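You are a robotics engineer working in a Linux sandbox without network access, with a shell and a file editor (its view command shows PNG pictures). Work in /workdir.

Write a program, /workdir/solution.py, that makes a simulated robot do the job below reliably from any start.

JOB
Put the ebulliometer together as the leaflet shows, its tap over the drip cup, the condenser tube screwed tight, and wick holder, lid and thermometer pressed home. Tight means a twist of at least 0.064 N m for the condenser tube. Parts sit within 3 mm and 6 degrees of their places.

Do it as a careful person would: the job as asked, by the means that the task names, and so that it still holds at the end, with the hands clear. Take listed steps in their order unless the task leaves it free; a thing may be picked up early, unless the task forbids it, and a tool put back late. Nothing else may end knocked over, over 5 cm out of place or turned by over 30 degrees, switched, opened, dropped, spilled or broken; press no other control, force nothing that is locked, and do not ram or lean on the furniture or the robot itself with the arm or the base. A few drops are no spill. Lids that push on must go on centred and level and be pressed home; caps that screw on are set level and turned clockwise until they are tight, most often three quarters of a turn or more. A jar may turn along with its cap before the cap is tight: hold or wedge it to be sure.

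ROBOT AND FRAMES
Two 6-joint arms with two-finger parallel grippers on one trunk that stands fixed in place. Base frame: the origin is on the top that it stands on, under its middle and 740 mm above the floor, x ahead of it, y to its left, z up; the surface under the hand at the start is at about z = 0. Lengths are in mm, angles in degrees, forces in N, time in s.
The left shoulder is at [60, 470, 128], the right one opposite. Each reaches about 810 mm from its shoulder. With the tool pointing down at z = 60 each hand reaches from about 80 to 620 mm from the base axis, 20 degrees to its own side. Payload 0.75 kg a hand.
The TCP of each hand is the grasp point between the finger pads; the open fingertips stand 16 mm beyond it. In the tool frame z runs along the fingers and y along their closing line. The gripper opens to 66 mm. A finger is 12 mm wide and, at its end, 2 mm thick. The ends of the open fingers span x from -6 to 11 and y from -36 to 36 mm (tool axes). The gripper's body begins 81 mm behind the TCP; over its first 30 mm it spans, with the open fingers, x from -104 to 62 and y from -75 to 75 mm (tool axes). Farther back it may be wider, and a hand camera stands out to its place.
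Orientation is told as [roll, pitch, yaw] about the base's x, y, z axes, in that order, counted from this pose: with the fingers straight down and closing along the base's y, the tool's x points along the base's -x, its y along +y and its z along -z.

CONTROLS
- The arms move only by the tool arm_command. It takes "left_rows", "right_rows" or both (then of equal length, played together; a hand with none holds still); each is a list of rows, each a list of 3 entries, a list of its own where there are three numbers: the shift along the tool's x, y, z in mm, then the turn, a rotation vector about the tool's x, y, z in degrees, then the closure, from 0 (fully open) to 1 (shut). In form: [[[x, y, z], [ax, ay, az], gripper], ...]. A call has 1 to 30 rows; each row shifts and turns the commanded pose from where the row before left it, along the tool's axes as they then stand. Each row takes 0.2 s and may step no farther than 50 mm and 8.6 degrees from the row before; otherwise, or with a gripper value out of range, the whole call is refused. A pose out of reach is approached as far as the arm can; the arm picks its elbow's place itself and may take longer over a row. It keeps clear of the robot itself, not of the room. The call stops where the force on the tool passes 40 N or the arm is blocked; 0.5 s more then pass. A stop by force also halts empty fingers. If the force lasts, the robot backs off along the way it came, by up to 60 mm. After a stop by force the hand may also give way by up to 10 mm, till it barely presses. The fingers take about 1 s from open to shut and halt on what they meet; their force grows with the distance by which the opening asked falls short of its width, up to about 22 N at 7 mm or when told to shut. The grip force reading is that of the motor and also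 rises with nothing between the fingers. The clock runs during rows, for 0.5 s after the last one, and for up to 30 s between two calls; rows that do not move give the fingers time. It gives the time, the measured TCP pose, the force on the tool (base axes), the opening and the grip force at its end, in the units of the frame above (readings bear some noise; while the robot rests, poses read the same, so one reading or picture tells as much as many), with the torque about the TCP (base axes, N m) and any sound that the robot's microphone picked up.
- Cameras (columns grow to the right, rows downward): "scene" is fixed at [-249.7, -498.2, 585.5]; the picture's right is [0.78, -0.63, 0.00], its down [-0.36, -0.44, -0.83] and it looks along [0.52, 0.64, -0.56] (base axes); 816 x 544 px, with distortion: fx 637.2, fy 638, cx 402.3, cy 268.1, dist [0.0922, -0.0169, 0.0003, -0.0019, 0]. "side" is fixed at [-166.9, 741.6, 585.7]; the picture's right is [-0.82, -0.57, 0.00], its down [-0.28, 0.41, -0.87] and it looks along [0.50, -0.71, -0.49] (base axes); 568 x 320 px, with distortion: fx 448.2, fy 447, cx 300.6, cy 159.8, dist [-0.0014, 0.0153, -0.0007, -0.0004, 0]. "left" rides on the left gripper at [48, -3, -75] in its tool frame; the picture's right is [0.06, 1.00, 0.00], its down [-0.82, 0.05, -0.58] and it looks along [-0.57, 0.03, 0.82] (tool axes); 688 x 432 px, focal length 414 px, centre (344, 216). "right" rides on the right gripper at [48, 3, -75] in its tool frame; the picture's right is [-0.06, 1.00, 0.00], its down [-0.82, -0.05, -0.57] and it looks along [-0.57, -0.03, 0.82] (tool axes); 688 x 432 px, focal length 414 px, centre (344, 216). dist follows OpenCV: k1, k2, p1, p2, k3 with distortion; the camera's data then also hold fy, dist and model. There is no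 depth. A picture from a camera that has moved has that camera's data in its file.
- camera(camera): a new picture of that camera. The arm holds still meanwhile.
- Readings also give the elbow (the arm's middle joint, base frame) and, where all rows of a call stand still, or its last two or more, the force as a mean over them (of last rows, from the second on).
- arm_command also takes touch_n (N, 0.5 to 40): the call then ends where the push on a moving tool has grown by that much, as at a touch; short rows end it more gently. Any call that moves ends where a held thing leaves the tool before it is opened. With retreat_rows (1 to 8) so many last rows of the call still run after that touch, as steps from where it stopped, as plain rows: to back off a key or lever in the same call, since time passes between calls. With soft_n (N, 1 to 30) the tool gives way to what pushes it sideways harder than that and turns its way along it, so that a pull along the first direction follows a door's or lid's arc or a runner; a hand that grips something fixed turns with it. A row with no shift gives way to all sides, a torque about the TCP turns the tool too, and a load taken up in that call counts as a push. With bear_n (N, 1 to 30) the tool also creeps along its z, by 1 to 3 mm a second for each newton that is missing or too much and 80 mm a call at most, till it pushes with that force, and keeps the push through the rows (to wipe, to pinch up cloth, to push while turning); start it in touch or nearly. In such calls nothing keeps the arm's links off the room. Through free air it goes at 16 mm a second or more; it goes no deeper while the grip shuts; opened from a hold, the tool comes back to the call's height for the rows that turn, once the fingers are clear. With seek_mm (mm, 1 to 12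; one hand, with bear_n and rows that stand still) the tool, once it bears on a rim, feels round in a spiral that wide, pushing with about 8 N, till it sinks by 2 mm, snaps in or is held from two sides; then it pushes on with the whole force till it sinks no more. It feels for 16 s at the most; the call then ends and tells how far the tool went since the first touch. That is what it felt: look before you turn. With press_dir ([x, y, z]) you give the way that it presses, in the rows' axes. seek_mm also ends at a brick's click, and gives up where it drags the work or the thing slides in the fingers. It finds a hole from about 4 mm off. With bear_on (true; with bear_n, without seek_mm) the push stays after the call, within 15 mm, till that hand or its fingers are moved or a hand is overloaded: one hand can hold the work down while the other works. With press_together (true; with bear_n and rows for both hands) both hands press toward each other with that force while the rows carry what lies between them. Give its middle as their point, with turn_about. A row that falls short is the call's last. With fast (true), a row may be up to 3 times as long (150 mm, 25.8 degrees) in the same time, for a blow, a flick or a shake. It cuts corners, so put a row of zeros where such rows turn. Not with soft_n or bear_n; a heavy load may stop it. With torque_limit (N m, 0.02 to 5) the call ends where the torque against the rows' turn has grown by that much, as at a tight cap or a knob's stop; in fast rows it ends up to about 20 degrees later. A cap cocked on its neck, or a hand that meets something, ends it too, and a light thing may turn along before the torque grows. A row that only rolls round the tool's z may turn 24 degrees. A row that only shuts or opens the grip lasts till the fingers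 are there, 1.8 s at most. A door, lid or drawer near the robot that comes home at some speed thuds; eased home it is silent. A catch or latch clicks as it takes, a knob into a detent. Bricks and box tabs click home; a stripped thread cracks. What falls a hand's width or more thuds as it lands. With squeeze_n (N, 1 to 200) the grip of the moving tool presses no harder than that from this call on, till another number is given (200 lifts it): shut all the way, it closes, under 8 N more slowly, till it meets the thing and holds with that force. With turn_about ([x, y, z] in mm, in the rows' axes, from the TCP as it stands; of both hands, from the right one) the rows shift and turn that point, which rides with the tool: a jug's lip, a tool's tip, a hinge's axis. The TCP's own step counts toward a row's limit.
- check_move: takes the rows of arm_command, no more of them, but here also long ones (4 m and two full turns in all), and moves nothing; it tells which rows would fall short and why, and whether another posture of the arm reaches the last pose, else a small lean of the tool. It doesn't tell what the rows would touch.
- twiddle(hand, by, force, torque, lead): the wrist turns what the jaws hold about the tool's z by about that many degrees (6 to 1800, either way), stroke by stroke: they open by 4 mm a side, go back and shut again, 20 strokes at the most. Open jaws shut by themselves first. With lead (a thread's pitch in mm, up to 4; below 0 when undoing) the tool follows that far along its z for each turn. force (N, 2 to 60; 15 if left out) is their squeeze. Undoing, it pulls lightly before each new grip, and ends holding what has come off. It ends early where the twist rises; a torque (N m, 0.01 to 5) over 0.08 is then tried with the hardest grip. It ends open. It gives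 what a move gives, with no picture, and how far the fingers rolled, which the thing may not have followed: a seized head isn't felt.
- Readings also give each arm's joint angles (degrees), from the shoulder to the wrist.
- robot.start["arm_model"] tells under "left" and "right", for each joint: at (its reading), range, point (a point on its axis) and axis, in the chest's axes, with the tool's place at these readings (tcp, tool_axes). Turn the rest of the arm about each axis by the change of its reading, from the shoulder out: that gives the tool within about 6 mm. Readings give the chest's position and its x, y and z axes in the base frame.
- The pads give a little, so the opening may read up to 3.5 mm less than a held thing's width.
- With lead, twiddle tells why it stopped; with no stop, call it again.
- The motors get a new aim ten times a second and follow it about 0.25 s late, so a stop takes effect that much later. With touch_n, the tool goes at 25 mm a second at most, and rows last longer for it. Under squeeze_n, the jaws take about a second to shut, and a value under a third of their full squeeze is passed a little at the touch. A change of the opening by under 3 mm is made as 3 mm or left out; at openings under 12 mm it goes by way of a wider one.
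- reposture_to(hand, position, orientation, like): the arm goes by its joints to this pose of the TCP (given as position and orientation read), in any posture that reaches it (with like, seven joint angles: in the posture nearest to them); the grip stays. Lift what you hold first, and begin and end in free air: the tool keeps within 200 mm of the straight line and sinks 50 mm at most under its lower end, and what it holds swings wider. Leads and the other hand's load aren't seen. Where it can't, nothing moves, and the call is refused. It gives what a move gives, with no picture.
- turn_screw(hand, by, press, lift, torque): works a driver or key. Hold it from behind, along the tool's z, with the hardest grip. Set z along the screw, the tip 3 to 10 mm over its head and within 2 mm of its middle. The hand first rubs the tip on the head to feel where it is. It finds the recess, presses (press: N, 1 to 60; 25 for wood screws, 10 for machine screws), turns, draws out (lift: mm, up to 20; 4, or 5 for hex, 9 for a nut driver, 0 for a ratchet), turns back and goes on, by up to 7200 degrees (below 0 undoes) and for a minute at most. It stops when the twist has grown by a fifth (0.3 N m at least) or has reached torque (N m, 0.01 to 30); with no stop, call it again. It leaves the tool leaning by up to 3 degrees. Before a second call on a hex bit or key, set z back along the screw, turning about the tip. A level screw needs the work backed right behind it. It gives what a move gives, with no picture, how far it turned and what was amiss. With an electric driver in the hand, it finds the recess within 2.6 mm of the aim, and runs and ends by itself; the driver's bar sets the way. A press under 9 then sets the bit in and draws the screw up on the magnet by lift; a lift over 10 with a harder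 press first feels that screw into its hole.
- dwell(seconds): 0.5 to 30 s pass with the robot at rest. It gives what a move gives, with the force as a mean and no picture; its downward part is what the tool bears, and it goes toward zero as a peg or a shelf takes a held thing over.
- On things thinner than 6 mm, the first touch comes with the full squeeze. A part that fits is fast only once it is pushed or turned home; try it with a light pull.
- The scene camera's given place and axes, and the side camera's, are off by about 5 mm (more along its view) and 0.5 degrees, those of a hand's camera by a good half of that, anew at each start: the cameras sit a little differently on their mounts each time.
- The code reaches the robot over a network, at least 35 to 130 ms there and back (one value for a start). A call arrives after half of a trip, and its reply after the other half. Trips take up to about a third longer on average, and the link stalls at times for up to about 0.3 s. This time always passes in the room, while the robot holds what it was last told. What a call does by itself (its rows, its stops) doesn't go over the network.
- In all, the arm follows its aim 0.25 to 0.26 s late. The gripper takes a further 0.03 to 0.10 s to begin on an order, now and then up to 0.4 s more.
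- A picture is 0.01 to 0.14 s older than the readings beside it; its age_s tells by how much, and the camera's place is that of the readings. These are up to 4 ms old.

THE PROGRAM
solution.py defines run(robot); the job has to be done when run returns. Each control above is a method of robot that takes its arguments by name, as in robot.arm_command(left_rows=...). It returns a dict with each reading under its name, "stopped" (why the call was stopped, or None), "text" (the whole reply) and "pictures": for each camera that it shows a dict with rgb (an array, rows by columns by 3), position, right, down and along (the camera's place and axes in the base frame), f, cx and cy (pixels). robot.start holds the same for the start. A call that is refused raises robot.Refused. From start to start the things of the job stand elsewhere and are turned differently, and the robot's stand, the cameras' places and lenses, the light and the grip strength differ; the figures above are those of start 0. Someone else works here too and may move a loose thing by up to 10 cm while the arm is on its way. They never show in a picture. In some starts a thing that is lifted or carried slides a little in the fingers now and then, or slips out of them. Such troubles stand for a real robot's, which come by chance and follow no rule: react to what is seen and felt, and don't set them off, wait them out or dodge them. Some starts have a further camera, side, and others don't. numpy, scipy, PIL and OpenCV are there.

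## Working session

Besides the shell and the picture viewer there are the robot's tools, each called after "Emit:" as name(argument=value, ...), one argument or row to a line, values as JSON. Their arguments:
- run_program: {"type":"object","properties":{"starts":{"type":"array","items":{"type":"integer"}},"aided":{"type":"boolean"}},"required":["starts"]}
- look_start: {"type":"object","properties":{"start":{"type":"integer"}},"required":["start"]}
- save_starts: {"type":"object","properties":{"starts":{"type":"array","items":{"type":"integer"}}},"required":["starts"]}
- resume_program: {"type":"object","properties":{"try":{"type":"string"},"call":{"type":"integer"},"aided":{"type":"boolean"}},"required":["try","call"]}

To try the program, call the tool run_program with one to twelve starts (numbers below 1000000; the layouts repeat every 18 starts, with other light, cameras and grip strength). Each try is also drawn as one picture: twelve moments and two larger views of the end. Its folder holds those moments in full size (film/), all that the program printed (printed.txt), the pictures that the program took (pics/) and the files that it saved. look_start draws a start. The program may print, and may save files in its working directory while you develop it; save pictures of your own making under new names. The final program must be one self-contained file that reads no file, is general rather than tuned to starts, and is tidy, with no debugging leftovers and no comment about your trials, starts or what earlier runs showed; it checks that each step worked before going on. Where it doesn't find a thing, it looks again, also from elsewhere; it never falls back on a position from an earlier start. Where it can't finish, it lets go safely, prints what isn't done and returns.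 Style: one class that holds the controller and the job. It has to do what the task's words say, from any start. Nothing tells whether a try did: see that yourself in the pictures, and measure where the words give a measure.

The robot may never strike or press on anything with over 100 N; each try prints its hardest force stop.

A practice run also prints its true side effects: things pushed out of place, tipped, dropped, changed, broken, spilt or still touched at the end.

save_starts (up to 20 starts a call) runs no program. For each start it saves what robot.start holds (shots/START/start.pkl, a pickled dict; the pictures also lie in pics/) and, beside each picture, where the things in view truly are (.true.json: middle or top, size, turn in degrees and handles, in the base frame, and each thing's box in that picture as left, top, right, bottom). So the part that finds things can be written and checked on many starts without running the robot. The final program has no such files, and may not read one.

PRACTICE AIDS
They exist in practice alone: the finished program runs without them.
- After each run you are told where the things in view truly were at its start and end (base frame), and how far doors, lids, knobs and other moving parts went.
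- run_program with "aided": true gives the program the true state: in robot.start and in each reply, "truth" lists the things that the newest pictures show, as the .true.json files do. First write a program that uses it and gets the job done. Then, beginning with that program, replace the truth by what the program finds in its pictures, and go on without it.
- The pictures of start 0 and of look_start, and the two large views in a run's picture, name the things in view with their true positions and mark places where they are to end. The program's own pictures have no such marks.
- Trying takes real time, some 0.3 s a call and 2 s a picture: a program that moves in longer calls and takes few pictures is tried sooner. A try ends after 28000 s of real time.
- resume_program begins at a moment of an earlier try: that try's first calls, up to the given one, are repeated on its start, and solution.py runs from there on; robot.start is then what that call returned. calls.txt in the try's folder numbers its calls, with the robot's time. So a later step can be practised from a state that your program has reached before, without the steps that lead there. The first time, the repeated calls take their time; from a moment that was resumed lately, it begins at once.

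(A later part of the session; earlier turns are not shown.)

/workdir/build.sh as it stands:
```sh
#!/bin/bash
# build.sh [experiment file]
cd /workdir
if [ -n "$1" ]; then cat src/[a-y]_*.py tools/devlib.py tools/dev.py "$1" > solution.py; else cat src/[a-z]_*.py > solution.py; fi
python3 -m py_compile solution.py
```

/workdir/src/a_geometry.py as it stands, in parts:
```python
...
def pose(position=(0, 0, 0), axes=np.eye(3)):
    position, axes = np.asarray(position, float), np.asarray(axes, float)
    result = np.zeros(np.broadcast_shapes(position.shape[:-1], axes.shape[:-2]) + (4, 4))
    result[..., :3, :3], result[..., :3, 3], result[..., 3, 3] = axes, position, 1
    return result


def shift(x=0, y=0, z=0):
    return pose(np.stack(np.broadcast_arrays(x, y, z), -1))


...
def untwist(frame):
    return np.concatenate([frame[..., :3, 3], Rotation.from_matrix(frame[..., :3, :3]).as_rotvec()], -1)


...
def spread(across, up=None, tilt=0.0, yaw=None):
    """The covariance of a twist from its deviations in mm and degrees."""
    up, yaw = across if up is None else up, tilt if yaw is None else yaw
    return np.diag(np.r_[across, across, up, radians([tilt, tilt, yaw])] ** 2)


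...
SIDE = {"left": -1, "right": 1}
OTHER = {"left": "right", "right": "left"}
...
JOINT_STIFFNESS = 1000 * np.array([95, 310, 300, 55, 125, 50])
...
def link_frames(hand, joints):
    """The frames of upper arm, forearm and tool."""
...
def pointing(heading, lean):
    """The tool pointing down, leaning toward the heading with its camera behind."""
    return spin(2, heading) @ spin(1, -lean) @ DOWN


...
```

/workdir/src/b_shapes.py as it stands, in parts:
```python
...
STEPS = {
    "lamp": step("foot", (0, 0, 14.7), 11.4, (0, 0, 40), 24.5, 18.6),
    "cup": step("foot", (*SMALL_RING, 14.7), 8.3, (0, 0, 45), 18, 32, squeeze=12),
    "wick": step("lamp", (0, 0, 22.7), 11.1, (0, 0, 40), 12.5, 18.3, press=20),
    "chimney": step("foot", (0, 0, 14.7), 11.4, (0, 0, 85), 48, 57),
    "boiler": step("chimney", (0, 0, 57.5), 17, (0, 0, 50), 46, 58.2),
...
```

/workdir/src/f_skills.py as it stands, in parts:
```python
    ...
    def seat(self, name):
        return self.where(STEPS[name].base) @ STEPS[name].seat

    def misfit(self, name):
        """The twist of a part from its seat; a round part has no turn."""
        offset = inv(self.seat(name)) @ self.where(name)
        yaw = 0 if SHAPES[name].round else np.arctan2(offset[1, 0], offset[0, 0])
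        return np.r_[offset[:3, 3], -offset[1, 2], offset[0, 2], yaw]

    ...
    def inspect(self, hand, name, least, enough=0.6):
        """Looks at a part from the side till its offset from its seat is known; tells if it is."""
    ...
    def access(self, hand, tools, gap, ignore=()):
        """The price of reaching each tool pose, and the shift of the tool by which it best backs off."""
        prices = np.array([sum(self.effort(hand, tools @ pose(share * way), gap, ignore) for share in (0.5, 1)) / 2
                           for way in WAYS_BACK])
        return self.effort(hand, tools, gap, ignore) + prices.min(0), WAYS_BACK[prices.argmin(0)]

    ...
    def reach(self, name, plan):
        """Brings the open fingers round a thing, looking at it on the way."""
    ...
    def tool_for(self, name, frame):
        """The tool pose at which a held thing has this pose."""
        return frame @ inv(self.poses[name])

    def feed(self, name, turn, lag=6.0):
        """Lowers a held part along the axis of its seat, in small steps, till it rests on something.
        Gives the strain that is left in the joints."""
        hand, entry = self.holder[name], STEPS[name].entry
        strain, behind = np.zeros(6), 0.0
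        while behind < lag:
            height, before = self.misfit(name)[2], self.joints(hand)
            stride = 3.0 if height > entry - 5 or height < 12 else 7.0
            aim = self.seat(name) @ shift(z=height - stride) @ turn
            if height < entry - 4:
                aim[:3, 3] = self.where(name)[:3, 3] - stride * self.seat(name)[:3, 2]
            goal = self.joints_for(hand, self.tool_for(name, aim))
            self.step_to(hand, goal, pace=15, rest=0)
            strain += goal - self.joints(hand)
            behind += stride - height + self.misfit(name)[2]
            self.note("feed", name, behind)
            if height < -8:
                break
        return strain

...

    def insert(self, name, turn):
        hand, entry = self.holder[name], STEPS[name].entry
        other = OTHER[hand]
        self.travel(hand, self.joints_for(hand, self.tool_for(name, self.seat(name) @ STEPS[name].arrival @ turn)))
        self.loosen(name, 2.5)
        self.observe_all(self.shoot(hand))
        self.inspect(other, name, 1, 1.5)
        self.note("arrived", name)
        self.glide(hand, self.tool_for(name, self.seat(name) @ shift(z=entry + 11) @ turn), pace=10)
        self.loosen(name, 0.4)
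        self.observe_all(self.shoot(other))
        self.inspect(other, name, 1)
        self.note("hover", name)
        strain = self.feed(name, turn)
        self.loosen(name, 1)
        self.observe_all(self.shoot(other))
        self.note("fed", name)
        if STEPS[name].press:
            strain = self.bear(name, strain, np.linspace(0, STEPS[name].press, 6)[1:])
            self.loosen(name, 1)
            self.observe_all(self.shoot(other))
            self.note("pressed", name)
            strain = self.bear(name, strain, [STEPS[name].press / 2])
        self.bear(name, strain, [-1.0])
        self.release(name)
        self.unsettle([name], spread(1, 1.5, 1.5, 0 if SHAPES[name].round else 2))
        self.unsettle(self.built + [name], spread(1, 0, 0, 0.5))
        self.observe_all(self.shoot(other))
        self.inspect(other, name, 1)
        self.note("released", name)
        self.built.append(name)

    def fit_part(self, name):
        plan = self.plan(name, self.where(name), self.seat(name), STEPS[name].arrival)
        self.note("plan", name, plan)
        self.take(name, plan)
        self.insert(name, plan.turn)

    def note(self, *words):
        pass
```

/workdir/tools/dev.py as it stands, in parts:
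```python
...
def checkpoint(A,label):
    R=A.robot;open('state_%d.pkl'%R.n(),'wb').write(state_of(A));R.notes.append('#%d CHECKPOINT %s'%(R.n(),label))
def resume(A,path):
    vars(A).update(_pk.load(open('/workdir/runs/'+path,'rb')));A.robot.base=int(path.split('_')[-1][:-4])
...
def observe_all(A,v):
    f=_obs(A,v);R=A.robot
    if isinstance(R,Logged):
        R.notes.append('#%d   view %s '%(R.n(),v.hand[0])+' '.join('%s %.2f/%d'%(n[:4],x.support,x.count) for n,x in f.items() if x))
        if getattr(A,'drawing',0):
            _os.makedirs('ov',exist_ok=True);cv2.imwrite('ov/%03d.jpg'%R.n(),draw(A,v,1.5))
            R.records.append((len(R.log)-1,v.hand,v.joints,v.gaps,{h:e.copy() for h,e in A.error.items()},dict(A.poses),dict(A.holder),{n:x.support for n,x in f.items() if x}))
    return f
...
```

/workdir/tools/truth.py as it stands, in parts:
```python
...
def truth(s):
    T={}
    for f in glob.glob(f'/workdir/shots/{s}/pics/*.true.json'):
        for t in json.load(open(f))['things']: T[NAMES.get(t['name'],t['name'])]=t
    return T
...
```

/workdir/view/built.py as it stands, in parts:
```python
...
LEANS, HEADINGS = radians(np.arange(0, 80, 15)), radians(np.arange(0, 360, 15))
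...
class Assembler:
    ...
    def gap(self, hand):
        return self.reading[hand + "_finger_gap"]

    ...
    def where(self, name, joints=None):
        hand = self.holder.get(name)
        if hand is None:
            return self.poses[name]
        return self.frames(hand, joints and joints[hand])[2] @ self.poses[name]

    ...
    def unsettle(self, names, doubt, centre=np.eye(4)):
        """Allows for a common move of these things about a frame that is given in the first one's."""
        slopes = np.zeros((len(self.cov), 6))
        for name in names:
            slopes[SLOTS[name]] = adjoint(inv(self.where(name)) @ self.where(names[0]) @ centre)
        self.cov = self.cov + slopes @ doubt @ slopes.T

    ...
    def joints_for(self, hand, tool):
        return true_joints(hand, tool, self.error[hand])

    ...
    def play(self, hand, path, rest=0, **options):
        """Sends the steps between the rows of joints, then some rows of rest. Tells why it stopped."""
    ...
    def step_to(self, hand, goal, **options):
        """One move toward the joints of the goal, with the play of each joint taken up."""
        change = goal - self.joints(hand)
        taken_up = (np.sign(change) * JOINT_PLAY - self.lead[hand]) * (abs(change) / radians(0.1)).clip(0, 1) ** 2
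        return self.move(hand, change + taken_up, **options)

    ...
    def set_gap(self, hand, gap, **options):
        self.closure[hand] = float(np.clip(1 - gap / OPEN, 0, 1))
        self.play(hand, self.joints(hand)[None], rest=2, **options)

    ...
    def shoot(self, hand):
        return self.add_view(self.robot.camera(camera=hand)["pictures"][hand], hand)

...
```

```bash
cd /workdir; python3 - <<'EOF'
import re
for l in open('runs/012_start1/notes.txt'):
    if ' view ' in l:
        h=l.split()[:3];w=re.findall(r'(\w+) (\d\.\d\d/\d+)',l);print(' '.join(h),' '.join(a+' '+b for a,b in w if a in('foot','chim','boil','tube')))
    else: print(l.rstrip())
EOF
tail -3 runs/012_start1/calls.txt; ls runs/012_start1
```

```text
#208 CHECKPOINT chimney
#208 0s plan chimney left lean 15 price 5.5 way [  0.   0. -55.]
#211 view l chim 0.85/188
#216 view l chim 0.82/141
#223 view l tube 0.64/42 chim 0.83/117
#225 view r chim 0.78/169 foot 0.85/237 boil 0.69/270
#225 24s arrived chimney w[ 0.6 -3.8 89.2] a[ 0.   0.1 -0.9] sd 0.47 T[ 1.3 -4.5 89.3] tilt 0 yaw -1 F[-0.1 -0.8  2.5] gap 56.5
#227 view r chim 0.73/161 foot 0.82/200 boil 0.70/117
#230 view r chim 0.81/158 foot 0.82/141
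#230 33s hover chimney w[ 1.7  1.7 22.6] a[ 0.4 -0.4 -0.2] sd 0.48 T[ 2.3  1.5 22.3] tilt 1 yaw -0 F[ 0.2 -0.5  1.8] gap 56.5
#231 33s feed chimney w[-0.9  1.  18.7] a[ 0.1  0.2 -0. ] sd 0.48 x -0.9  F[-1.5  3.1  0.1] gap 56.5
#232 34s feed chimney w[-0.3 -1.5 17.6] a[-0.3 -0.1 -0.1] sd 0.48 x 1.0  F[ 0.  -1.3  1.7] gap 56.5
#233 35s feed chimney w[-0.4 -0.4 14. ] a[-0.3 -0.1 -0.1] sd 0.48 x 0.4  F[ 0.8 -0.2  2.1] gap 56.5
#234 35s feed chimney w[1.3 1.1 9.7] a[0.3 0.  0.3] sd 0.48 x -0.9  F[-1.5  3.5  0.6] gap 56.5
#235 36s feed chimney w[0.1 0.5 8.3] a[0.2 0.1 0.1] sd 0.48 x 0.7  F[ 0.4 -2.   2.5] gap 56.5
#236 37s feed chimney w[-0.4 -0.5  6.1] a[ 0.  -0.  -0.2] sd 0.48 x 1.5  F[-0.5  0.9  2.2] gap 56.5
#237 38s feed chimney w[ 0.1 -0.8  2.4] a[ 0.1  0.1 -0.2] sd 0.49 x 0.8  F[-0.6  1.1  3.8] gap 56.5
#238 38s feed chimney w[ 0.4 -0.7  0.7] a[ 0.1  0.1 -0.3] sd 0.49 x 2.1  F[0.6 1.5 8.8] gap 56.5
#239 39s feed chimney w[ 0.7 -1.1  0.6] a[-0.1 -0.3 -0.2] sd 0.49 x 5.0  F[-1.4  1.9 14.2] gap 56.5
#240 40s feed chimney w[ 0.7 -1.1  0.5] a[-0.1 -0.3 -0.2] sd 0.49 x 7.9  F[-8.  18.6 19.7] gap 56.5
#241 view r foot 0.71/96 chim 0.81/189
#241 41s fed chimney w[ 0.2 -1.2  0.7] a[-0.1  0.3 -0.9] sd 0.91 T[ 1.3 -1.5  0.3] tilt 0 yaw -0 F[-8.  18.6 19.7] gap 56.5
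#242 43s bear chimney w[ 0.3 -1.1  0.7] a[ 0.1  0.5 -0.9] sd 0.91 x -1.0  F[-4.6 12.1 12.5] gap 56.5
#247 view r foot 0.76/93 chim 0.82/208
#250 view r foot 0.81/124 boil 0.57/201 chim 0.75/198
#250 51s released chimney w[ 0.3 -1.3  0.5] a[-0.1 -0.  -1.1] sd 0.48 T[ 0.3 -0.5  0.3] tilt 0 yaw -0
#250 CHECKPOINT boiler
#250 51s plan boiler left lean 15 price 5.8 way [  0.   0. -55.]
#255 view l foot 0.96/50 chim 0.78/182 tube 0.62/54 boil 0.82/264
#260 view l foot 0.89/37 chim 0.88/55 boil 0.74/224
#267 view l tube 0.66/55 boil 0.71/209
#269 view r boil 0.60/167 foot 0.92/29 chim 0.76/200
#269 73s arrived boiler w[ 1.2 -3.4 49.4] a[ 0.2 -0.3  0.1] sd 0.64 T[ 1.2 -4.1 49.5] tilt 0 yaw -0 F[ 0.7 -3.1  0. ] gap 57.5
#271 view r boil 0.58/196 foot 0.94/29 chim 0.77/170
#275 view r boil 0.72/275 foot 0.83/144 chim 0.82/176
#275 82s hover boiler w[ 0.3  0.9 27.8] a[ 0.5  0.1 -0.3] sd 0.52 T[ 0.5 -0.3 27.5] tilt 0 yaw -1 F[ 2.6 -6.1 -1. ] gap 57.5
#276 83s feed boiler w[ 0.3 -0.8 26.3] a[-0.2  0.1 -0.1] sd 0.52 x 1.5  F[ 3.4 -8.2 -0.1] gap 57.5
#277 83s feed boiler w[-0.4 -0.5 22.1] a[-0.3  0.2  0.1] sd 0.51 x 0.3  F[  4.2 -10.    0.2] gap 57.5
#278 84s feed boiler w[ 0.2  0.  19.3] a[ 0.2 -0.2  0.2] sd 0.51 x 0.6  F[ 3.5 -9.9 -0.7] gap 57.5
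#279 85s feed boiler w[-0.2  0.5 13.9] a[-0.  -0.   0.2] sd 0.51 x -1.8  F[ 3.2 -7.4 -1.4] gap 57.5
#280 85s feed boiler w[ 0.3  0.8 13.8] a[ 0.  -0.  -0.3] sd 0.51 x 1.1  F[-0.1 -2.1 -0.4] gap 57.5
#281 86s feed boiler w[ 0.3 -0.1 11.4] a[-0.   0.1  0.2] sd 0.50 x 1.7  F[-1.8  3.9 -1.8] gap 57.5
#282 86s feed boiler w[ 0.6 -1.2  9.8] a[-0.2 -0.2 -0. ] sd 0.50 x 3.0  F[ 1.  -1.1  1. ] gap 57.5
#283 87s feed boiler w[ 0.8 -1.4  7.3] a[-0.1 -0.1 -0. ] sd 0.50 x 3.5  F[-0.5  0.2  0.1] gap 57.5
#284 88s feed boiler w[ 0.7 -1.3  4.4] a[ 0.1  0.  -0.1] sd 0.50 x 3.7  F[-0.1  0.2  1.9] gap 57.5
#285 88s feed boiler w[ 0.9 -1.3  1.8] a[ 0.1  0.1 -0.1] sd 0.50 x 4.1  F[ 0.3 -0.3  2.1] gap 57.5
#286 90s feed boiler w[ 0.8 -1.4 -0.5] a[ 0.  -0.  -0.1] sd 0.50 x 4.8  F[-0.1  0.9  7.7] gap 57.5
#287 91s feed boiler w[ 1.5 -2.4 -0.4] a[-0.2 -0.5 -0.1] sd 0.50 x 7.8  F[ 0.1 -1.3 11.6] gap 57.5
#288 view r foot 0.83/145 chim 0.88/102 boil 0.75/272
#288 91s fed boiler w[ 0.9 -1.3 -0.4] a[ 0.2  0.4 -0. ] sd 1.04 T[ 0.5 -1.3 -0.5] tilt 1 yaw -1 F[ 0.1 -1.3 11.6] gap 57.5
#289 93s bear boiler w[ 1.4 -1.  -0.3] a[-0.1  0.7 -0.1] sd 1.04 x -1.0  F[-3.   6.   0.9] gap 57.5
#294 view r foot 0.80/150 chim 0.87/101 boil 0.78/267
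#298 view r foot 0.87/80 chim 0.79/119 boil 0.62/239
#298 103s released boiler w[ 0.4 -0.8 -0.4] a[ 0.2  0.  -0.1] sd 0.52 T[ 0.5 -1.3 -0.5] tilt 0 yaw -1
#298 CHECKPOINT tube
#298 103s plan tube right lean 45 price 1.5 way [  0.   0. -55.]
#303 view r tube 0.77/50
#308 view r tube 0.73/57
#315 view r tube 0.67/42
#317 view l tube 0.49/116 foot 0.99/35 chim 0.83/56 boil 0.65/244
#317 130s arrived tube w[ 1.7  3.5 43.4] a[1.6 0.9 0. ] sd 1.36 T[ 0.8  1.8 43.8] tilt 1 yaw 0 F[0.8 0.1 1.2] gap 8.5
#319 view l tube 0.55/112 foot 0.97/36 chim 0.83/55 boil 0.69/250
#323 view l tube 0.61/92 chim 0.78/22 boil 0.77/236
#325 view l tube 0.56/94 chim 0.78/15 boil 0.74/240
#327 view l tube 0.58/91 chim 0.71/17 boil 0.74/246
#327 146s hover tube w[-0.4  0.  23.6] a[-1.  -1.4  0. ] sd 0.59 T[-1.2  0.8 23.8] tilt 2 yaw 0 F[-1.2 -1.6  1. ] gap 8.5
#328 147s feed tube w[ 1.2 -0.5 17.8] a[-0.5 -0.1  0. ] sd 0.59 x -2.7  F[6.9 8.7 1.5] gap 8.5
#329 148s feed tube w[-0.3  0.3 14.7] a[-0.   0.3  0. ] sd 0.58 x -2.9  F[7.1 8.8 1.7] gap 8.5
#330 148s feed tube w[-0.1  0.7 14.3] a[0.4 0.1 0. ] sd 0.58 x -0.3  F[5.4 7.  1.4] gap 8.5
#331 149s feed tube w[-0.2  0.6  9.5] a[ 0.2 -0.1  0. ] sd 0.58 x -2.1  F[4.2 5.1 1.8] gap 8.5
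#332 150s feed tube w[ 0.2 -0.3  8.3] a[ 0.1 -0.   0. ] sd 0.58 x -0.3  F[0.2 0.3 0.6] gap 8.5
#333 150s feed tube w[-1.2 -1.1  5.3] a[-0.  0.  0.] sd 0.58 x -0.3  F[1.6 3.7 1.7] gap 8.5
#334 151s feed tube w[-1.  -0.5  5.2] a[0.  0.2 0. ] sd 0.58 x 2.6  F[6.  7.6 4.6] gap 8.5
#335 152s feed tube w[-0.5  0.6  5.1] a[0.3 0.5 0. ] sd 0.58 x 5.6  F[ 5.4  4.3 10. ] gap 8.5
#336 153s feed tube w[-0.4  1.   5. ] a[0.2 0.4 0. ] sd 0.58 x 8.4  F[-4.4 -6.4 10.6] gap 8.5
#337 view l chim 0.69/17 boil 0.68/221 tube 0.57/91
#337 154s fed tube w[-0.6  0.1  4.9] a[-0.4  0.3  0. ] sd 0.98 T[0.1 0.8 5.8] tilt 0 yaw 0 F[-4.4 -6.4 10.6] gap 8.5
#338 156s bear tube w[-0.9  1.4  4.9] a[-0.5  0.7  0. ] sd 0.98 x -1.0  F[-3.  -5.2  4.1] gap 8.2
#343 view l chim 0.60/16 boil 0.67/214 tube 0.62/99
#346 view l foot 0.83/57 chim 0.78/56 boil 0.68/240 tube 0.66/80
#348 view l foot 0.82/45 chim 0.85/56 boil 0.72/218 tube 0.70/84
#348 168s released tube w[-0.4  0.2  5. ] a[-0.   0.3  0. ] sd 0.59 T[-0.2  0.8  5.8] tilt 0 yaw 0
#348 CHECKPOINT end
346 479.6 s camera
347 481.9 s arm_command
348 481.9 s camera
calls.txt
film
film.png
log.pkl
notes.txt
ov
pics
printed.txt
records.pkl
solution.py
state_208.pkl
state_250.pkl
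state_298.pkl
state_348.pkl
```

```bash
cd /workdir; python3 - <<'EOF'
p='src/f_skills.py';s=open(p).read()
old=s[s.index('    def feed(self'):s.index('    def insert(self')]
new='''    def feed(self, name, turn):
        """Lowers a held part along the axis of its seat, in small steps, till it rests on something."""
        hand, entry = self.holder[name], STEPS[name].entry
        behind, height = 0.0, self.misfit(name)[2]
        while height > -6:
            stride = 3.0 if height > entry - 5 or height < 14 else 7.0
            aim = self.seat(name) @ shift(z=height - stride) @ turn
            if height < entry - 4:
                aim = pose(-stride * self.seat(name)[:3, 2]) @ self.where(name)
            self.step_to(hand, self.joints_for(hand, self.tool_for(name, aim)), pace=15, rest=0)
            sunk, height = height - self.misfit(name)[2], self.misfit(name)[2]
            behind = max(behind + stride - sunk, 0)
            self.note("feed", name, behind)
            if behind > 3.2 and sunk < 1:
                self.bear(name, [8])
                sunk, height, behind = height - self.misfit(name)[2], self.misfit(name)[2], 0.0
                if sunk < 1.5:
                    return

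    def tool_slopes(self, hand):
        """How the tool shifts and turns, in the base's axes, with each joint."""
        tools = link_frames(hand, self.joints(hand) + np.vstack([np.zeros(6), 1e-5 * np.eye(6)]))[2]
        return np.c_[tools[1:, :3, 3] - tools[0, :3, 3], untwist(tools[1:] @ inv(tools[0]))[:, 3:]] / 1e-5

    def bear(self, name, forces):
        """Pushes a held part down with each force in turn, keeping to its axis, till it snaps home."""
        hand, axis, start = self.holder[name], self.seat(name)[:3, 2], self.tool(self.holder[name])
        for force in forces:
            tool, joints = self.tool(hand), self.joints(hand)
            wanted = force * np.r_[axis, np.cross((self.where(name) - tool)[:3, 3], axis)]
            felt = np.r_[self.reading[hand + "_contact_force"], 1000 * np.array(self.reading[hand + "_ft_torque"])]
            level = self.joints_for(hand, pose((tool - start)[:3, 3] @ axis * axis) @ start)
            command = level + self.tool_slopes(hand) @ (felt - wanted) / JOINT_STIFFNESS
            self.play(hand, np.linspace(joints, command, 3), rest=1)
            self.lead[hand] = np.zeros(6)
            self.note("bear", name, force)
            if "snap" in str(self.reading.get("heard")):
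                break

'''
s=s.replace(old,new)
s=s.replace("strain = self.feed(name, turn)","self.feed(name, turn)")
s=s.replace("strain = self.bear(name, strain, np.linspace(0, STEPS[name].press, 6)[1:])","self.bear(name, np.arange(12, 33, 4))")
s=s.replace("            strain = self.bear(name, strain, [STEPS[name].press / 2])\n","")
s=s.replace("self.bear(name, strain, [-1.0])","self.bear(name, [2, 0])")
s=s.replace('''    def fit_part(self, name):''','''    def collar_plan(self):
        """The hand and grip that take the tube's collar with the wrist on its axis."""
        holds = shift(z=32) @ pointing(HEADINGS, 0)
        best = SimpleNamespace(price=np.inf)
        for hand in SIDE:
            prices, ways = self.access(hand, self.where("tube") @ holds, 36)
            index = prices.argmin()
            if prices[index] < best.price:
                best = SimpleNamespace(price=prices[index], hand=hand, grip=holds[index], way=ways[index], gap=36)
        return best

    def fit_part(self, name):''')
open(p,'w').write(s)
EOF
cat > exp/e4.py <<'EOF'
def experiment(A,R):
    resume(A,'012_start1/state_348.pkl')
    p=A.collar_plan();A.note('plan','tube',p);A.reach('tube',p);h=p.hand;o=OTHER[h]
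    A.inspect(o,'tube',1);A.note('reached','tube');checkpoint(A,'collar')
    print('tube in tool',untwist(inv(A.tool(h))@A.where('tube')@shift(z=20))[:3])
    for k in range(6):
        r=R.twiddle(hand=h,by=120,force=15,torque=0.075,lead=3);A.reading=r
        print([l for l in r['text'].split('\n') if not l.startswith((o,'chest')) and 'elbow' not in l])
        A.unsettle(['tube'],spread(1,2,2,0));A.unsettle(['boiler','tube'],spread(.5,.1,.3,4));A.unsettle(['chimney','boiler','tube'],spread(.5,.1,.3,3))
        A.observe_all(A.shoot(o));A.note('turned','tube',[R.truth[n]['yaw'] for n in('foot','chimney','boiler','tube')]);A.note('turned','boiler')
        if r['stopped']: break
    checkpoint(A,'end')
EOF
./build.sh exp/e4.py
cat > tools/notes.py <<'EOF'
import re,sys,glob
a=sys.argv[1].split(':');d=sorted(glob.glob('/workdir/runs/%03d_*'%int(a[0])+('start'+a[1] if len(a)>1 else '')))[0]
keep=sys.argv[2].split(',') if len(sys.argv)>2 else [];lo,hi=(int(x) for x in (sys.argv[3:5] or (0,9999)))
for l in open(d+'/notes.txt'):
    if not l.strip() or not lo<=int(l.split()[0][1:])<=hi: continue
    if ' view ' in l:
        w=[a+' '+b for a,b in re.findall(r'(\w+) (\d\.\d\d/\d+)',l) if a in keep or 'all' in keep]
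        if w: print(' '.join(l.split()[:3]+w))
    elif 'nofeed' not in keep or not(' feed ' in l or ' bear ' in l): print(l.rstrip())
EOF
```

```text
(no output)
```

Emit:
resume_program(
  try="012_start1",
  call=348,
  aided=true,
)

```text
start 1: the program ran to its end; ended at 535 s after 14 calls; force stops 0; side effects: eb tube is still touched; picture: runs/013_start1/film.png
truly, at the start (base frame, mm): ebulliometer foot middle [266.0, -19.0, 13.0], turned -29.0 degrees; spirit lamp middle [238.0, 314.0, 17.0], turned -177.0 degrees; slotted chimney middle [199.0, 225.0, 38.0], turned 56.0 degrees; copper boiler middle [352.0, 179.0, 47.0], turned -91.0 degrees; cooling jacket middle [101.0, -90.0, 31.0], turned -5.0 degrees; drip cup middle [443.0, 99.0, 19.0], turned -134.0 degrees; wick holder middle [377.0, -225.0, 38.0], turned -85.0 degrees; condenser tube middle [383.0, -289.0, 74.0], turned -85.0 degrees; jacket lid middle [426.0, -133.0, 7.0], turned -74.0 degrees; thermometer middle [389.0, -354.0, 105.0], turned -85.0 degrees; thermometer holder middle [383.0, -289.0, 17.0], turned -85.0 degrees; ebulliometer leaflet middle [598.0, 13.0, 133.0], turned -94.0 degrees
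truly, at the end (base frame, mm): ebulliometer foot middle [266.0, -19.0, 13.0], turned -29.0 degrees; spirit lamp middle [275.0, -3.0, 32.0], turned -88.0 degrees; slotted chimney middle [276.0, -3.0, 53.0], turned -30.0 degrees; copper boiler middle [267.0, -19.0, 119.0], turned -32.0 degrees; cooling jacket middle [101.0, -90.0, 31.0], turned -5.0 degrees; drip cup middle [247.0, -57.0, 34.0], turned -161.0 degrees; wick holder middle [275.0, -3.0, 53.0], turned -33.0 degrees; condenser tube middle [265.0, 3.0, 203.0], turned -85.0 degrees; jacket lid middle [426.0, -133.0, 7.0], turned -74.0 degrees; thermometer middle [389.0, -354.0, 105.0], turned -84.0 degrees; thermometer holder middle [382.0, -289.0, 17.0], turned -85.0 degrees; ebulliometer leaflet middle [598.0, 13.0, 133.0], turned -94.0 degrees
tube in tool [-0.2  0.5 12.1]
['time_s: 506.9', 'left_position: [263.2, -1.7, 184.8]', 'left_orientation: [1.6, -0.6, -179.6]', 'left_contact_force: [-1.0, 4.2, -0.6]', 'left_mean force: [-1.95, 4.4, -0.22]', 'left_ft_torque: [0.13, -0.02, 0.04]', 'left_finger_gap: 35.5', 'left_grasp_force: 0.1', 'left_joint angles: [66.2, 32.5, 0.0, 50.8, 1.2, 95.5, -113.3]', 'fingers rolled: 120.0', 'strokes: 2']
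['time_s: 534.8', 'left_position: [261.9, -0.9, 188.1]', 'left_orientation: [0.2, 0.9, 118.0]', 'left_contact_force: [5.3, -11.2, 9.3]', 'left_ft_torque: [0.15, 0.21, 0.02]', 'left_finger_gap: 23.0', 'left_grasp_force: 12.3', 'left_joint angles: [66.7, 32.5, 0.0, 50.1, 0.1, 96.4, -175.3]', 'fingers rolled: 43.0', 'strokes: 4', 'stopped: the arm has no room for the strokes']
```

```bash
cd /workdir; python3 tools/notes.py 13 tube,boil
```

```text
#348 0s plan tube left lean 0 price 12.9 way [ 48.   0. -22.]
#351 view l boil 0.67/238 tube 0.66/74
#356 view l boil 0.71/172 tube 0.68/75
#358 view r boil 0.71/266 tube 0.65/94
#358 10s reached tube w[-0.2 -0.1  4.9] a[-0.1  0.1  0. ] sd 0.56 T[-0.2  0.8  5.8] tilt 0 yaw 0
#358 CHECKPOINT collar
#360 view r boil 0.70/234 tube 0.57/25
#360 18s turned tube w[-1.   0.2  4.3] a[-1.   2.2  0. ] sd 1.33 T[0.  0.7 4.8] tilt 0 yaw 0 [-29.0, -30.0, -32.0, -45.0]
#360 18s turned boiler w[ 0.5 -0.8 -0.6] a[ 0.1  0.1 -0.1] sd 0.62 T[ 1.  -2.6 -0.5] tilt 0 yaw -2
#361 STOP the arm has no room for the strokes HEARD None
#362 view r boil 0.69/253 tube 0.68/68
#362 36s turned tube w[-0.5 -0.   4.4] a[-0.4  0.5  0. ] sd 1.36 T[0.  0.7 4.8] tilt 0 yaw 0 [-29.0, -30.0, -32.0, -85.0]
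#362 36s turned boiler w[ 0.6 -0.8 -0.6] a[ 0.   0.1 -0.7] sd 0.72 T[ 0.  -1.6 -0.5] tilt 0 yaw -2
#362 CHECKPOINT end
```

```bash
cd /workdir; cat > exp/e4.py <<'EOF'
def experiment(A,R):
    resume(A,'013_start1/state_358.pkl');h='left';o='right';s=SIDE[h]
    def roll(deg,dz=0,rest=0,**k):
        n=int(abs(deg)/24.01)+1;A.reading=R.arm_command(**{h+'_rows':[[[0,0,dz/n],[0,0,deg/n],A.closure[h]]]*n+[[[0,0,0],[0,0,0],A.closure[h]]]*rest},**k)
    def tell(tag):
        r=A.reading;print(tag,'q6 %.0f'%r[h+'_joint angles'][-1],'T',r[h+'_ft_torque'],'F',r[h+'_contact_force'],'z',r[h+'_position'],'gap',A.gap(h),r['stopped'],r.get('heard'),[R.truth[n]['yaw'] for n in('foot','chimney','boiler','tube')],R.truth['tube']['foot_top_z'][0])
    A.set_gap(h,31);n=0
    for stroke in range(4):
        roll(-140-s*np.degrees(A.joints(h)[5]),rest=1);tell('back')
        A.set_gap(h,0);roll(0,rest=2);tell('shut')
        for k in range(14):
            roll(20,20/360*3,1)
            if k%3==2 or abs(A.reading[h+'_ft_torque'][2])>.08:
                A.unsettle(['tube'],spread(1,2,2,0));A.unsettle(['boiler','tube'],spread(.5,.1,.3,4));A.unsettle(['chimney','boiler','tube'],spread(.5,.1,.3,3));A.observe_all(A.shoot(o))
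            tell('turn')
            if abs(R.truth['foot']['yaw']+29)>3 or abs(A.reading[h+'_ft_torque'][2])>.4: return
        A.set_gap(h,31);roll(0,rest=2);checkpoint(A,'stroke')
EOF
./build.sh exp/e4.py
```

```text
(no output)
```

Emit:
resume_program(
  try="013_start1",
  call=358,
  aided=true,
)

```text
start 1: the program ran to its end; ended at 591 s after 95 calls; force stops 0; side effects: eb tube is still touched; picture: runs/014_start1/film.png
truly, at the start (base frame, mm): ebulliometer foot middle [266.0, -19.0, 13.0], turned -29.0 degrees; spirit lamp middle [238.0, 314.0, 17.0], turned -177.0 degrees; slotted chimney middle [199.0, 225.0, 38.0], turned 56.0 degrees; copper boiler middle [352.0, 179.0, 47.0], turned -91.0 degrees; cooling jacket middle [101.0, -90.0, 31.0], turned -5.0 degrees; drip cup middle [443.0, 99.0, 19.0], turned -134.0 degrees; wick holder middle [377.0, -225.0, 38.0], turned -85.0 degrees; condenser tube middle [383.0, -289.0, 74.0], turned -85.0 degrees; jacket lid middle [426.0, -133.0, 7.0], turned -74.0 degrees; thermometer middle [389.0, -354.0, 105.0], turned -85.0 degrees; thermometer holder middle [383.0, -289.0, 17.0], turned -85.0 degrees; ebulliometer leaflet middle [598.0, 13.0, 133.0], turned -94.0 degrees
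truly, at the end (base frame, mm): ebulliometer foot middle [266.0, -19.0, 13.0], turned -29.0 degrees; spirit lamp middle [275.0, -3.0, 32.0], turned -88.0 degrees; slotted chimney middle [277.0, -2.0, 53.0], turned -35.0 degrees; copper boiler middle [266.0, -17.0, 119.0], turned -42.0 degrees; cooling jacket middle [101.0, -90.0, 31.0], turned -5.0 degrees; drip cup middle [247.0, -57.0, 34.0], turned -161.0 degrees; wick holder middle [275.0, -3.0, 53.0], turned -33.0 degrees; condenser tube middle [267.0, 5.0, 199.0], turned 63.0 degrees; jacket lid middle [426.0, -133.0, 7.0], turned -74.0 degrees; thermometer middle [389.0, -354.0, 105.0], turned -84.0 degrees; thermometer holder middle [382.0, -289.0, 17.0], turned -85.0 degrees; ebulliometer leaflet middle [598.0, 13.0, 133.0], turned -94.0 degrees
0, -38.0, 15.0] 149.0
turn q6 -100 T [0.26, 0.08, 0.02] F [4.3, -9.3, 10.2] z [265.0, -1.4, 179.2] gap 22.2 None None [-29.0, -31.0, -38.0, -5.0] 149.0
turn q6 -120 T [0.27, 0.03, 0.01] F [3.8, -9.4, 10.2] z [264.9, -1.4, 179.0] gap 22.2 None None [-29.0, -31.0, -38.0, -25.0] 148.0
turn q6 -140 T [0.19, -0.09, 0.05] F [2.4, -5.2, 5.5] z [264.7, -1.4, 178.8] gap 22.2 None None [-29.0, -31.0, -38.0, -45.0] 148.0
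back q6 139 T [-0.2, -0.11, -0.01] F [-3.1, 6.5, -2.7] z [263.5, -1.1, 176.1] gap 31.2 None None [-29.0, -31.0, -38.0, -45.0] 148.0
shut q6 140 T [-0.19, -0.13, -0.03] F [-2.1, 5.8, -0.1] z [263.2, -1.1, 176.1] gap 22.8 None None [-29.0, -31.0, -38.0, -45.0] 148.0
turn q6 120 T [0.18, 0.13, 0.06] F [-0.4, 0.6, 1.6] z [263.4, -1.0, 176.1] gap 22.8 None None [-29.0, -32.0, -39.0, -64.0] 148.0
turn q6 100 T [-0.08, -0.04, 0.02] F [-2.4, 7.2, -0.2] z [263.3, -0.8, 176.0] gap 22.8 None None [-29.0, -32.0, -39.0, -84.0] 148.0
turn q6 80 T [-0.03, -0.03, 0.03] F [-2.7, 5.4, 0.9] z [263.4, -0.6, 176.0] gap 22.8 None None [-29.0, -32.0, -39.0, -104.0] 148.0
turn q6 60 T [-0.19, -0.12, 0.01] F [-4.2, 9.5, 0.4] z [263.5, -0.6, 176.5] gap 22.8 None None [-29.0, -32.0, -39.0, -124.0] 148.0
turn q6 40 T [-0.11, -0.11, 0.04] F [-3.1, 8.3, 0.3] z [263.7, -0.5, 176.5] gap 22.8 None None [-29.0, -32.0, -39.0, -144.0] 148.0
turn q6 20 T [0.14, 0.01, 0.01] F [2.6, -3.9, 5.4] z [264.1, -0.7, 176.2] gap 22.8 None None [-29.0, -32.0, -39.0, -164.0] 148.0
turn q6 0 T [0.04, 0.0, 0.02] F [-0.1, 0.9, 0.5] z [264.1, -0.5, 176.1] gap 22.8 None None [-29.0, -32.0, -39.0, 176.0] 148.0
turn q6 -20 T [-0.14, -0.09, 0.06] F [-4.9, 10.1, -0.5] z [264.2, -0.6, 176.2] gap 22.8 None None [-29.0, -32.0, -39.0, 156.0] 148.0
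turn q6 -40 T [0.03, -0.01, 0.05] F [-0.5, -0.3, 3.3] z [264.5, -1.6, 176.3] gap 22.8 None None [-29.0, -32.0, -39.0, 136.0] 148.0
turn q6 -60 T [0.09, 0.01, 0.02] F [-0.2, 0.2, -0.2] z [264.3, -1.6, 176.2] gap 22.8 None None [-29.0, -32.0, -39.0, 116.0] 148.0
turn q6 -80 T [0.08, -0.01, 0.04] F [-0.2, 0.3, 0.7] z [264.3, -1.6, 176.0] gap 22.8 None None [-29.0, -32.0, -39.0, 96.0] 148.0
turn q6 -99 T [0.15, 0.06, 0.11] F [1.5, -1.5, 3.6] z [264.6, -1.4, 175.9] gap 22.8 None None [-29.0, -35.0, -42.0, 77.0] 148.0
turn q6 -119 T [-0.01, -0.08, 0.24] F [-0.1, -0.4, 3.3] z [265.0, -1.3, 175.7] gap 22.5 None None [-29.0, -35.0, -43.0, 62.0] 147.0
turn q6 -138 T [0.24, 0.12, 0.39] F [3.6, -7.4, 6.5] z [265.4, -1.1, 175.6] gap 22.8 None None [-29.0, -35.0, -44.0, 62.0] 147.0
```

```bash
cd /workdir; head -34 runs/014_start1/printed.txt | cut -c1-170; cat runs/014_start1/notes.txt | grep CHECK; OMP_NUM_THREADS=1 python3 tools/zoom.py 14 tube:10 5 300 45 5 20 40 70 95
```

```text
back q6 139 T [-0.01, -0.06, 0.0] F [-4.1, 8.9, -2.9] z [261.9, -1.3, 185.5] gap 31.0 None None [-29.0, -30.0, -30.0, 75.0] 152.0
shut q6 140 T [-0.02, -0.1, -0.01] F [-2.6, 5.9, -0.4] z [261.9, -1.4, 185.5] gap 22.8 None None [-29.0, -30.0, -30.0, 75.0] 152.0
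turn q6 120 T [0.17, -0.07, 0.05] F [0.2, -2.3, 3.9] z [262.0, -1.6, 185.5] gap 22.8 None None [-29.0, -30.0, -30.0, 55.0] 152.0
turn q6 100 T [0.01, -0.13, 0.03] F [-1.5, 2.8, -0.3] z [263.0, -0.5, 185.4] gap 22.8 None None [-29.0, -30.0, -35.0, 35.0] 152.0
turn q6 80 T [-0.12, -0.19, 0.03] F [-5.2, 12.3, -0.5] z [263.3, -0.5, 185.3] gap 22.8 None None [-29.0, -31.0, -38.0, 15.0] 152.0
turn q6 60 T [0.04, -0.15, 0.03] F [-0.2, 1.4, 1.3] z [263.6, -0.7, 185.4] gap 22.8 None None [-29.0, -30.0, -38.0, -5.0] 152.0
turn q6 40 T [0.06, 0.01, 0.01] F [-2.6, 3.6, 0.3] z [263.6, -0.6, 185.5] gap 22.8 None None [-29.0, -30.0, -38.0, -25.0] 151.0
turn q6 20 T [-0.04, -0.13, 0.02] F [-3.3, 7.9, -0.5] z [263.9, -0.7, 185.4] gap 22.8 None None [-29.0, -31.0, -38.0, -45.0] 151.0
turn q6 0 T [0.09, -0.05, 0.04] F [-2.1, 2.9, 0.2] z [263.8, -0.7, 185.4] gap 22.8 None None [-29.0, -31.0, -38.0, -65.0] 151.0
turn q6 -20 T [0.04, -0.03, 0.01] F [-2.2, 4.9, 0.3] z [263.9, -0.7, 185.4] gap 22.8 None None [-29.0, -31.0, -38.0, -85.0] 151.0
turn q6 -40 T [-0.03, -0.17, 0.06] F [-1.2, 4.4, 0.7] z [263.9, -0.8, 185.4] gap 22.8 None None [-29.0, -31.0, -38.0, -105.0] 151.0
turn q6 -60 T [0.27, -0.09, 0.07] F [2.2, -6.5, 5.8] z [264.3, -1.1, 185.1] gap 22.8 None None [-29.0, -31.0, -38.0, -125.0] 151.0
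turn q6 -80 T [0.29, -0.03, 0.0] F [4.3, -7.8, 9.7] z [264.2, -1.4, 185.1] gap 22.8 None None [-29.0, -31.0, -38.0, -145.0] 151.0
turn q6 -100 T [0.36, -0.01, 0.08] F [4.3, -8.8, 11.5] z [264.0, -1.5, 185.0] gap 22.8 None None [-29.0, -31.0, -38.0, -165.0] 151.0
turn q6 -120 T [-0.23, -0.04, 0.0] F [-3.8, 7.1, -0.2] z [263.8, -1.2, 184.8] gap 22.8 None None [-29.0, -31.0, -38.0, 175.0] 151.0
turn q6 -140 T [0.2, 0.0, 0.01] F [2.2, -3.2, 3.3] z [263.9, -1.4, 184.7] gap 22.8 None None [-29.0, -31.0, -38.0, 155.0] 151.0
back q6 140 T [0.14, 0.01, 0.03] F [-0.3, -0.1, 0.7] z [263.1, -1.4, 183.8] gap 30.8 None None [-29.0, -31.0, -38.0, 155.0] 151.0
shut q6 140 T [0.06, -0.07, -0.02] F [-0.6, 0.2, 1.8] z [263.0, -1.7, 184.0] gap 22.5 None None [-29.0, -31.0, -38.0, 156.0] 151.0
turn q6 120 T [0.29, 0.13, 0.0] F [2.2, -5.8, 7.1] z [262.7, -1.9, 184.0] gap 22.5 None None [-29.0, -31.0, -38.0, 136.0] 151.0
turn q6 100 T [0.21, 0.0, -0.01] F [-0.4, -0.6, 5.3] z [262.7, -1.9, 184.0] gap 22.5 None None [-29.0, -31.0, -38.0, 116.0] 151.0
turn q6 80 T [0.08, -0.09, 0.06] F [-2.4, 4.8, 1.3] z [262.7, -1.9, 184.0] gap 22.5 None None [-29.0, -31.0, -38.0, 96.0] 151.0
turn q6 60 T [0.09, -0.07, 0.02] F [-1.6, 3.6, 3.5] z [262.9, -1.8, 184.0] gap 22.5 None None [-29.0, -31.0, -38.0, 75.0] 151.0
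turn q6 40 T [0.33, 0.15, 0.01] F [2.2, -5.5, 8.9] z [263.3, -1.7, 184.0] gap 22.5 None None [-29.0, -31.0, -38.0, 55.0] 151.0
turn q6 20 T [0.32, 0.08, 0.04] F [2.4, -6.3, 8.5] z [263.5, -1.7, 184.0] gap 22.5 None None [-29.0, -31.0, -38.0, 35.0] 150.0
turn q6 0 T [0.31, 0.05, 0.05] F [1.8, -0.8, 4.9] z [263.9, -1.3, 183.9] gap 22.5 None None [-29.0, -31.0, -39.0, 15.0] 150.0
turn q6 -20 T [-0.29, -0.11, 0.02] F [-3.8, 9.1, 0.4] z [263.8, -1.0, 183.8] gap 22.5 None None [-29.0, -31.0, -39.0, -5.0] 150.0
turn q6 -40 T [-0.15, 0.11, 0.03] F [-2.3, 5.2, 1.2] z [263.6, -1.3, 183.6] gap 22.5 None None [-29.0, -31.0, -39.0, -25.0] 150.0
turn q6 -60 T [-0.22, 0.05, 0.03] F [-5.5, 12.6, 0.4] z [263.7, -1.1, 183.4] gap 22.5 None None [-29.0, -32.0, -39.0, -45.0] 150.0
turn q6 -80 T [0.22, 0.04, 0.02] F [1.0, -0.1, 5.1] z [263.9, -1.5, 183.0] gap 22.5 None None [-29.0, -32.0, -39.0, -65.0] 150.0
turn q6 -100 T [-0.19, -0.01, 0.05] F [-2.1, 6.2, 1.0] z [264.2, -1.0, 182.8] gap 22.5 None None [-29.0, -32.0, -39.0, -85.0] 150.0
turn q6 -120 T [0.28, 0.06, 0.05] F [2.9, -3.8, 7.7] z [264.7, -1.2, 182.8] gap 22.5 None None [-29.0, -32.0, -39.0, -105.0] 150.0
turn q6 -140 T [0.28, 0.1, 0.04] F [1.4, -3.5, 6.5] z [264.5, -1.3, 182.7] gap 22.5 None None [-29.0, -32.0, -39.0, -125.0] 149.0
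back q6 139 T [0.19, 0.04, 0.0] F [-0.8, 1.6, -0.2] z [263.4, -0.7, 180.1] gap 31.5 None None [-29.0, -32.0, -39.0, -125.0] 149.0
shut q6 140 T [0.08, -0.09, 0.03] F [0.4, 0.8, 2.3] z [263.5, -1.3, 180.1] gap 22.2 None None [-29.0, -32.0, -39.0, -125.0] 149.0
#382 CHECKPOINT stroke
#405 CHECKPOINT stroke
#428 CHECKPOINT stroke
#453 CHECKPOINT stroke
```

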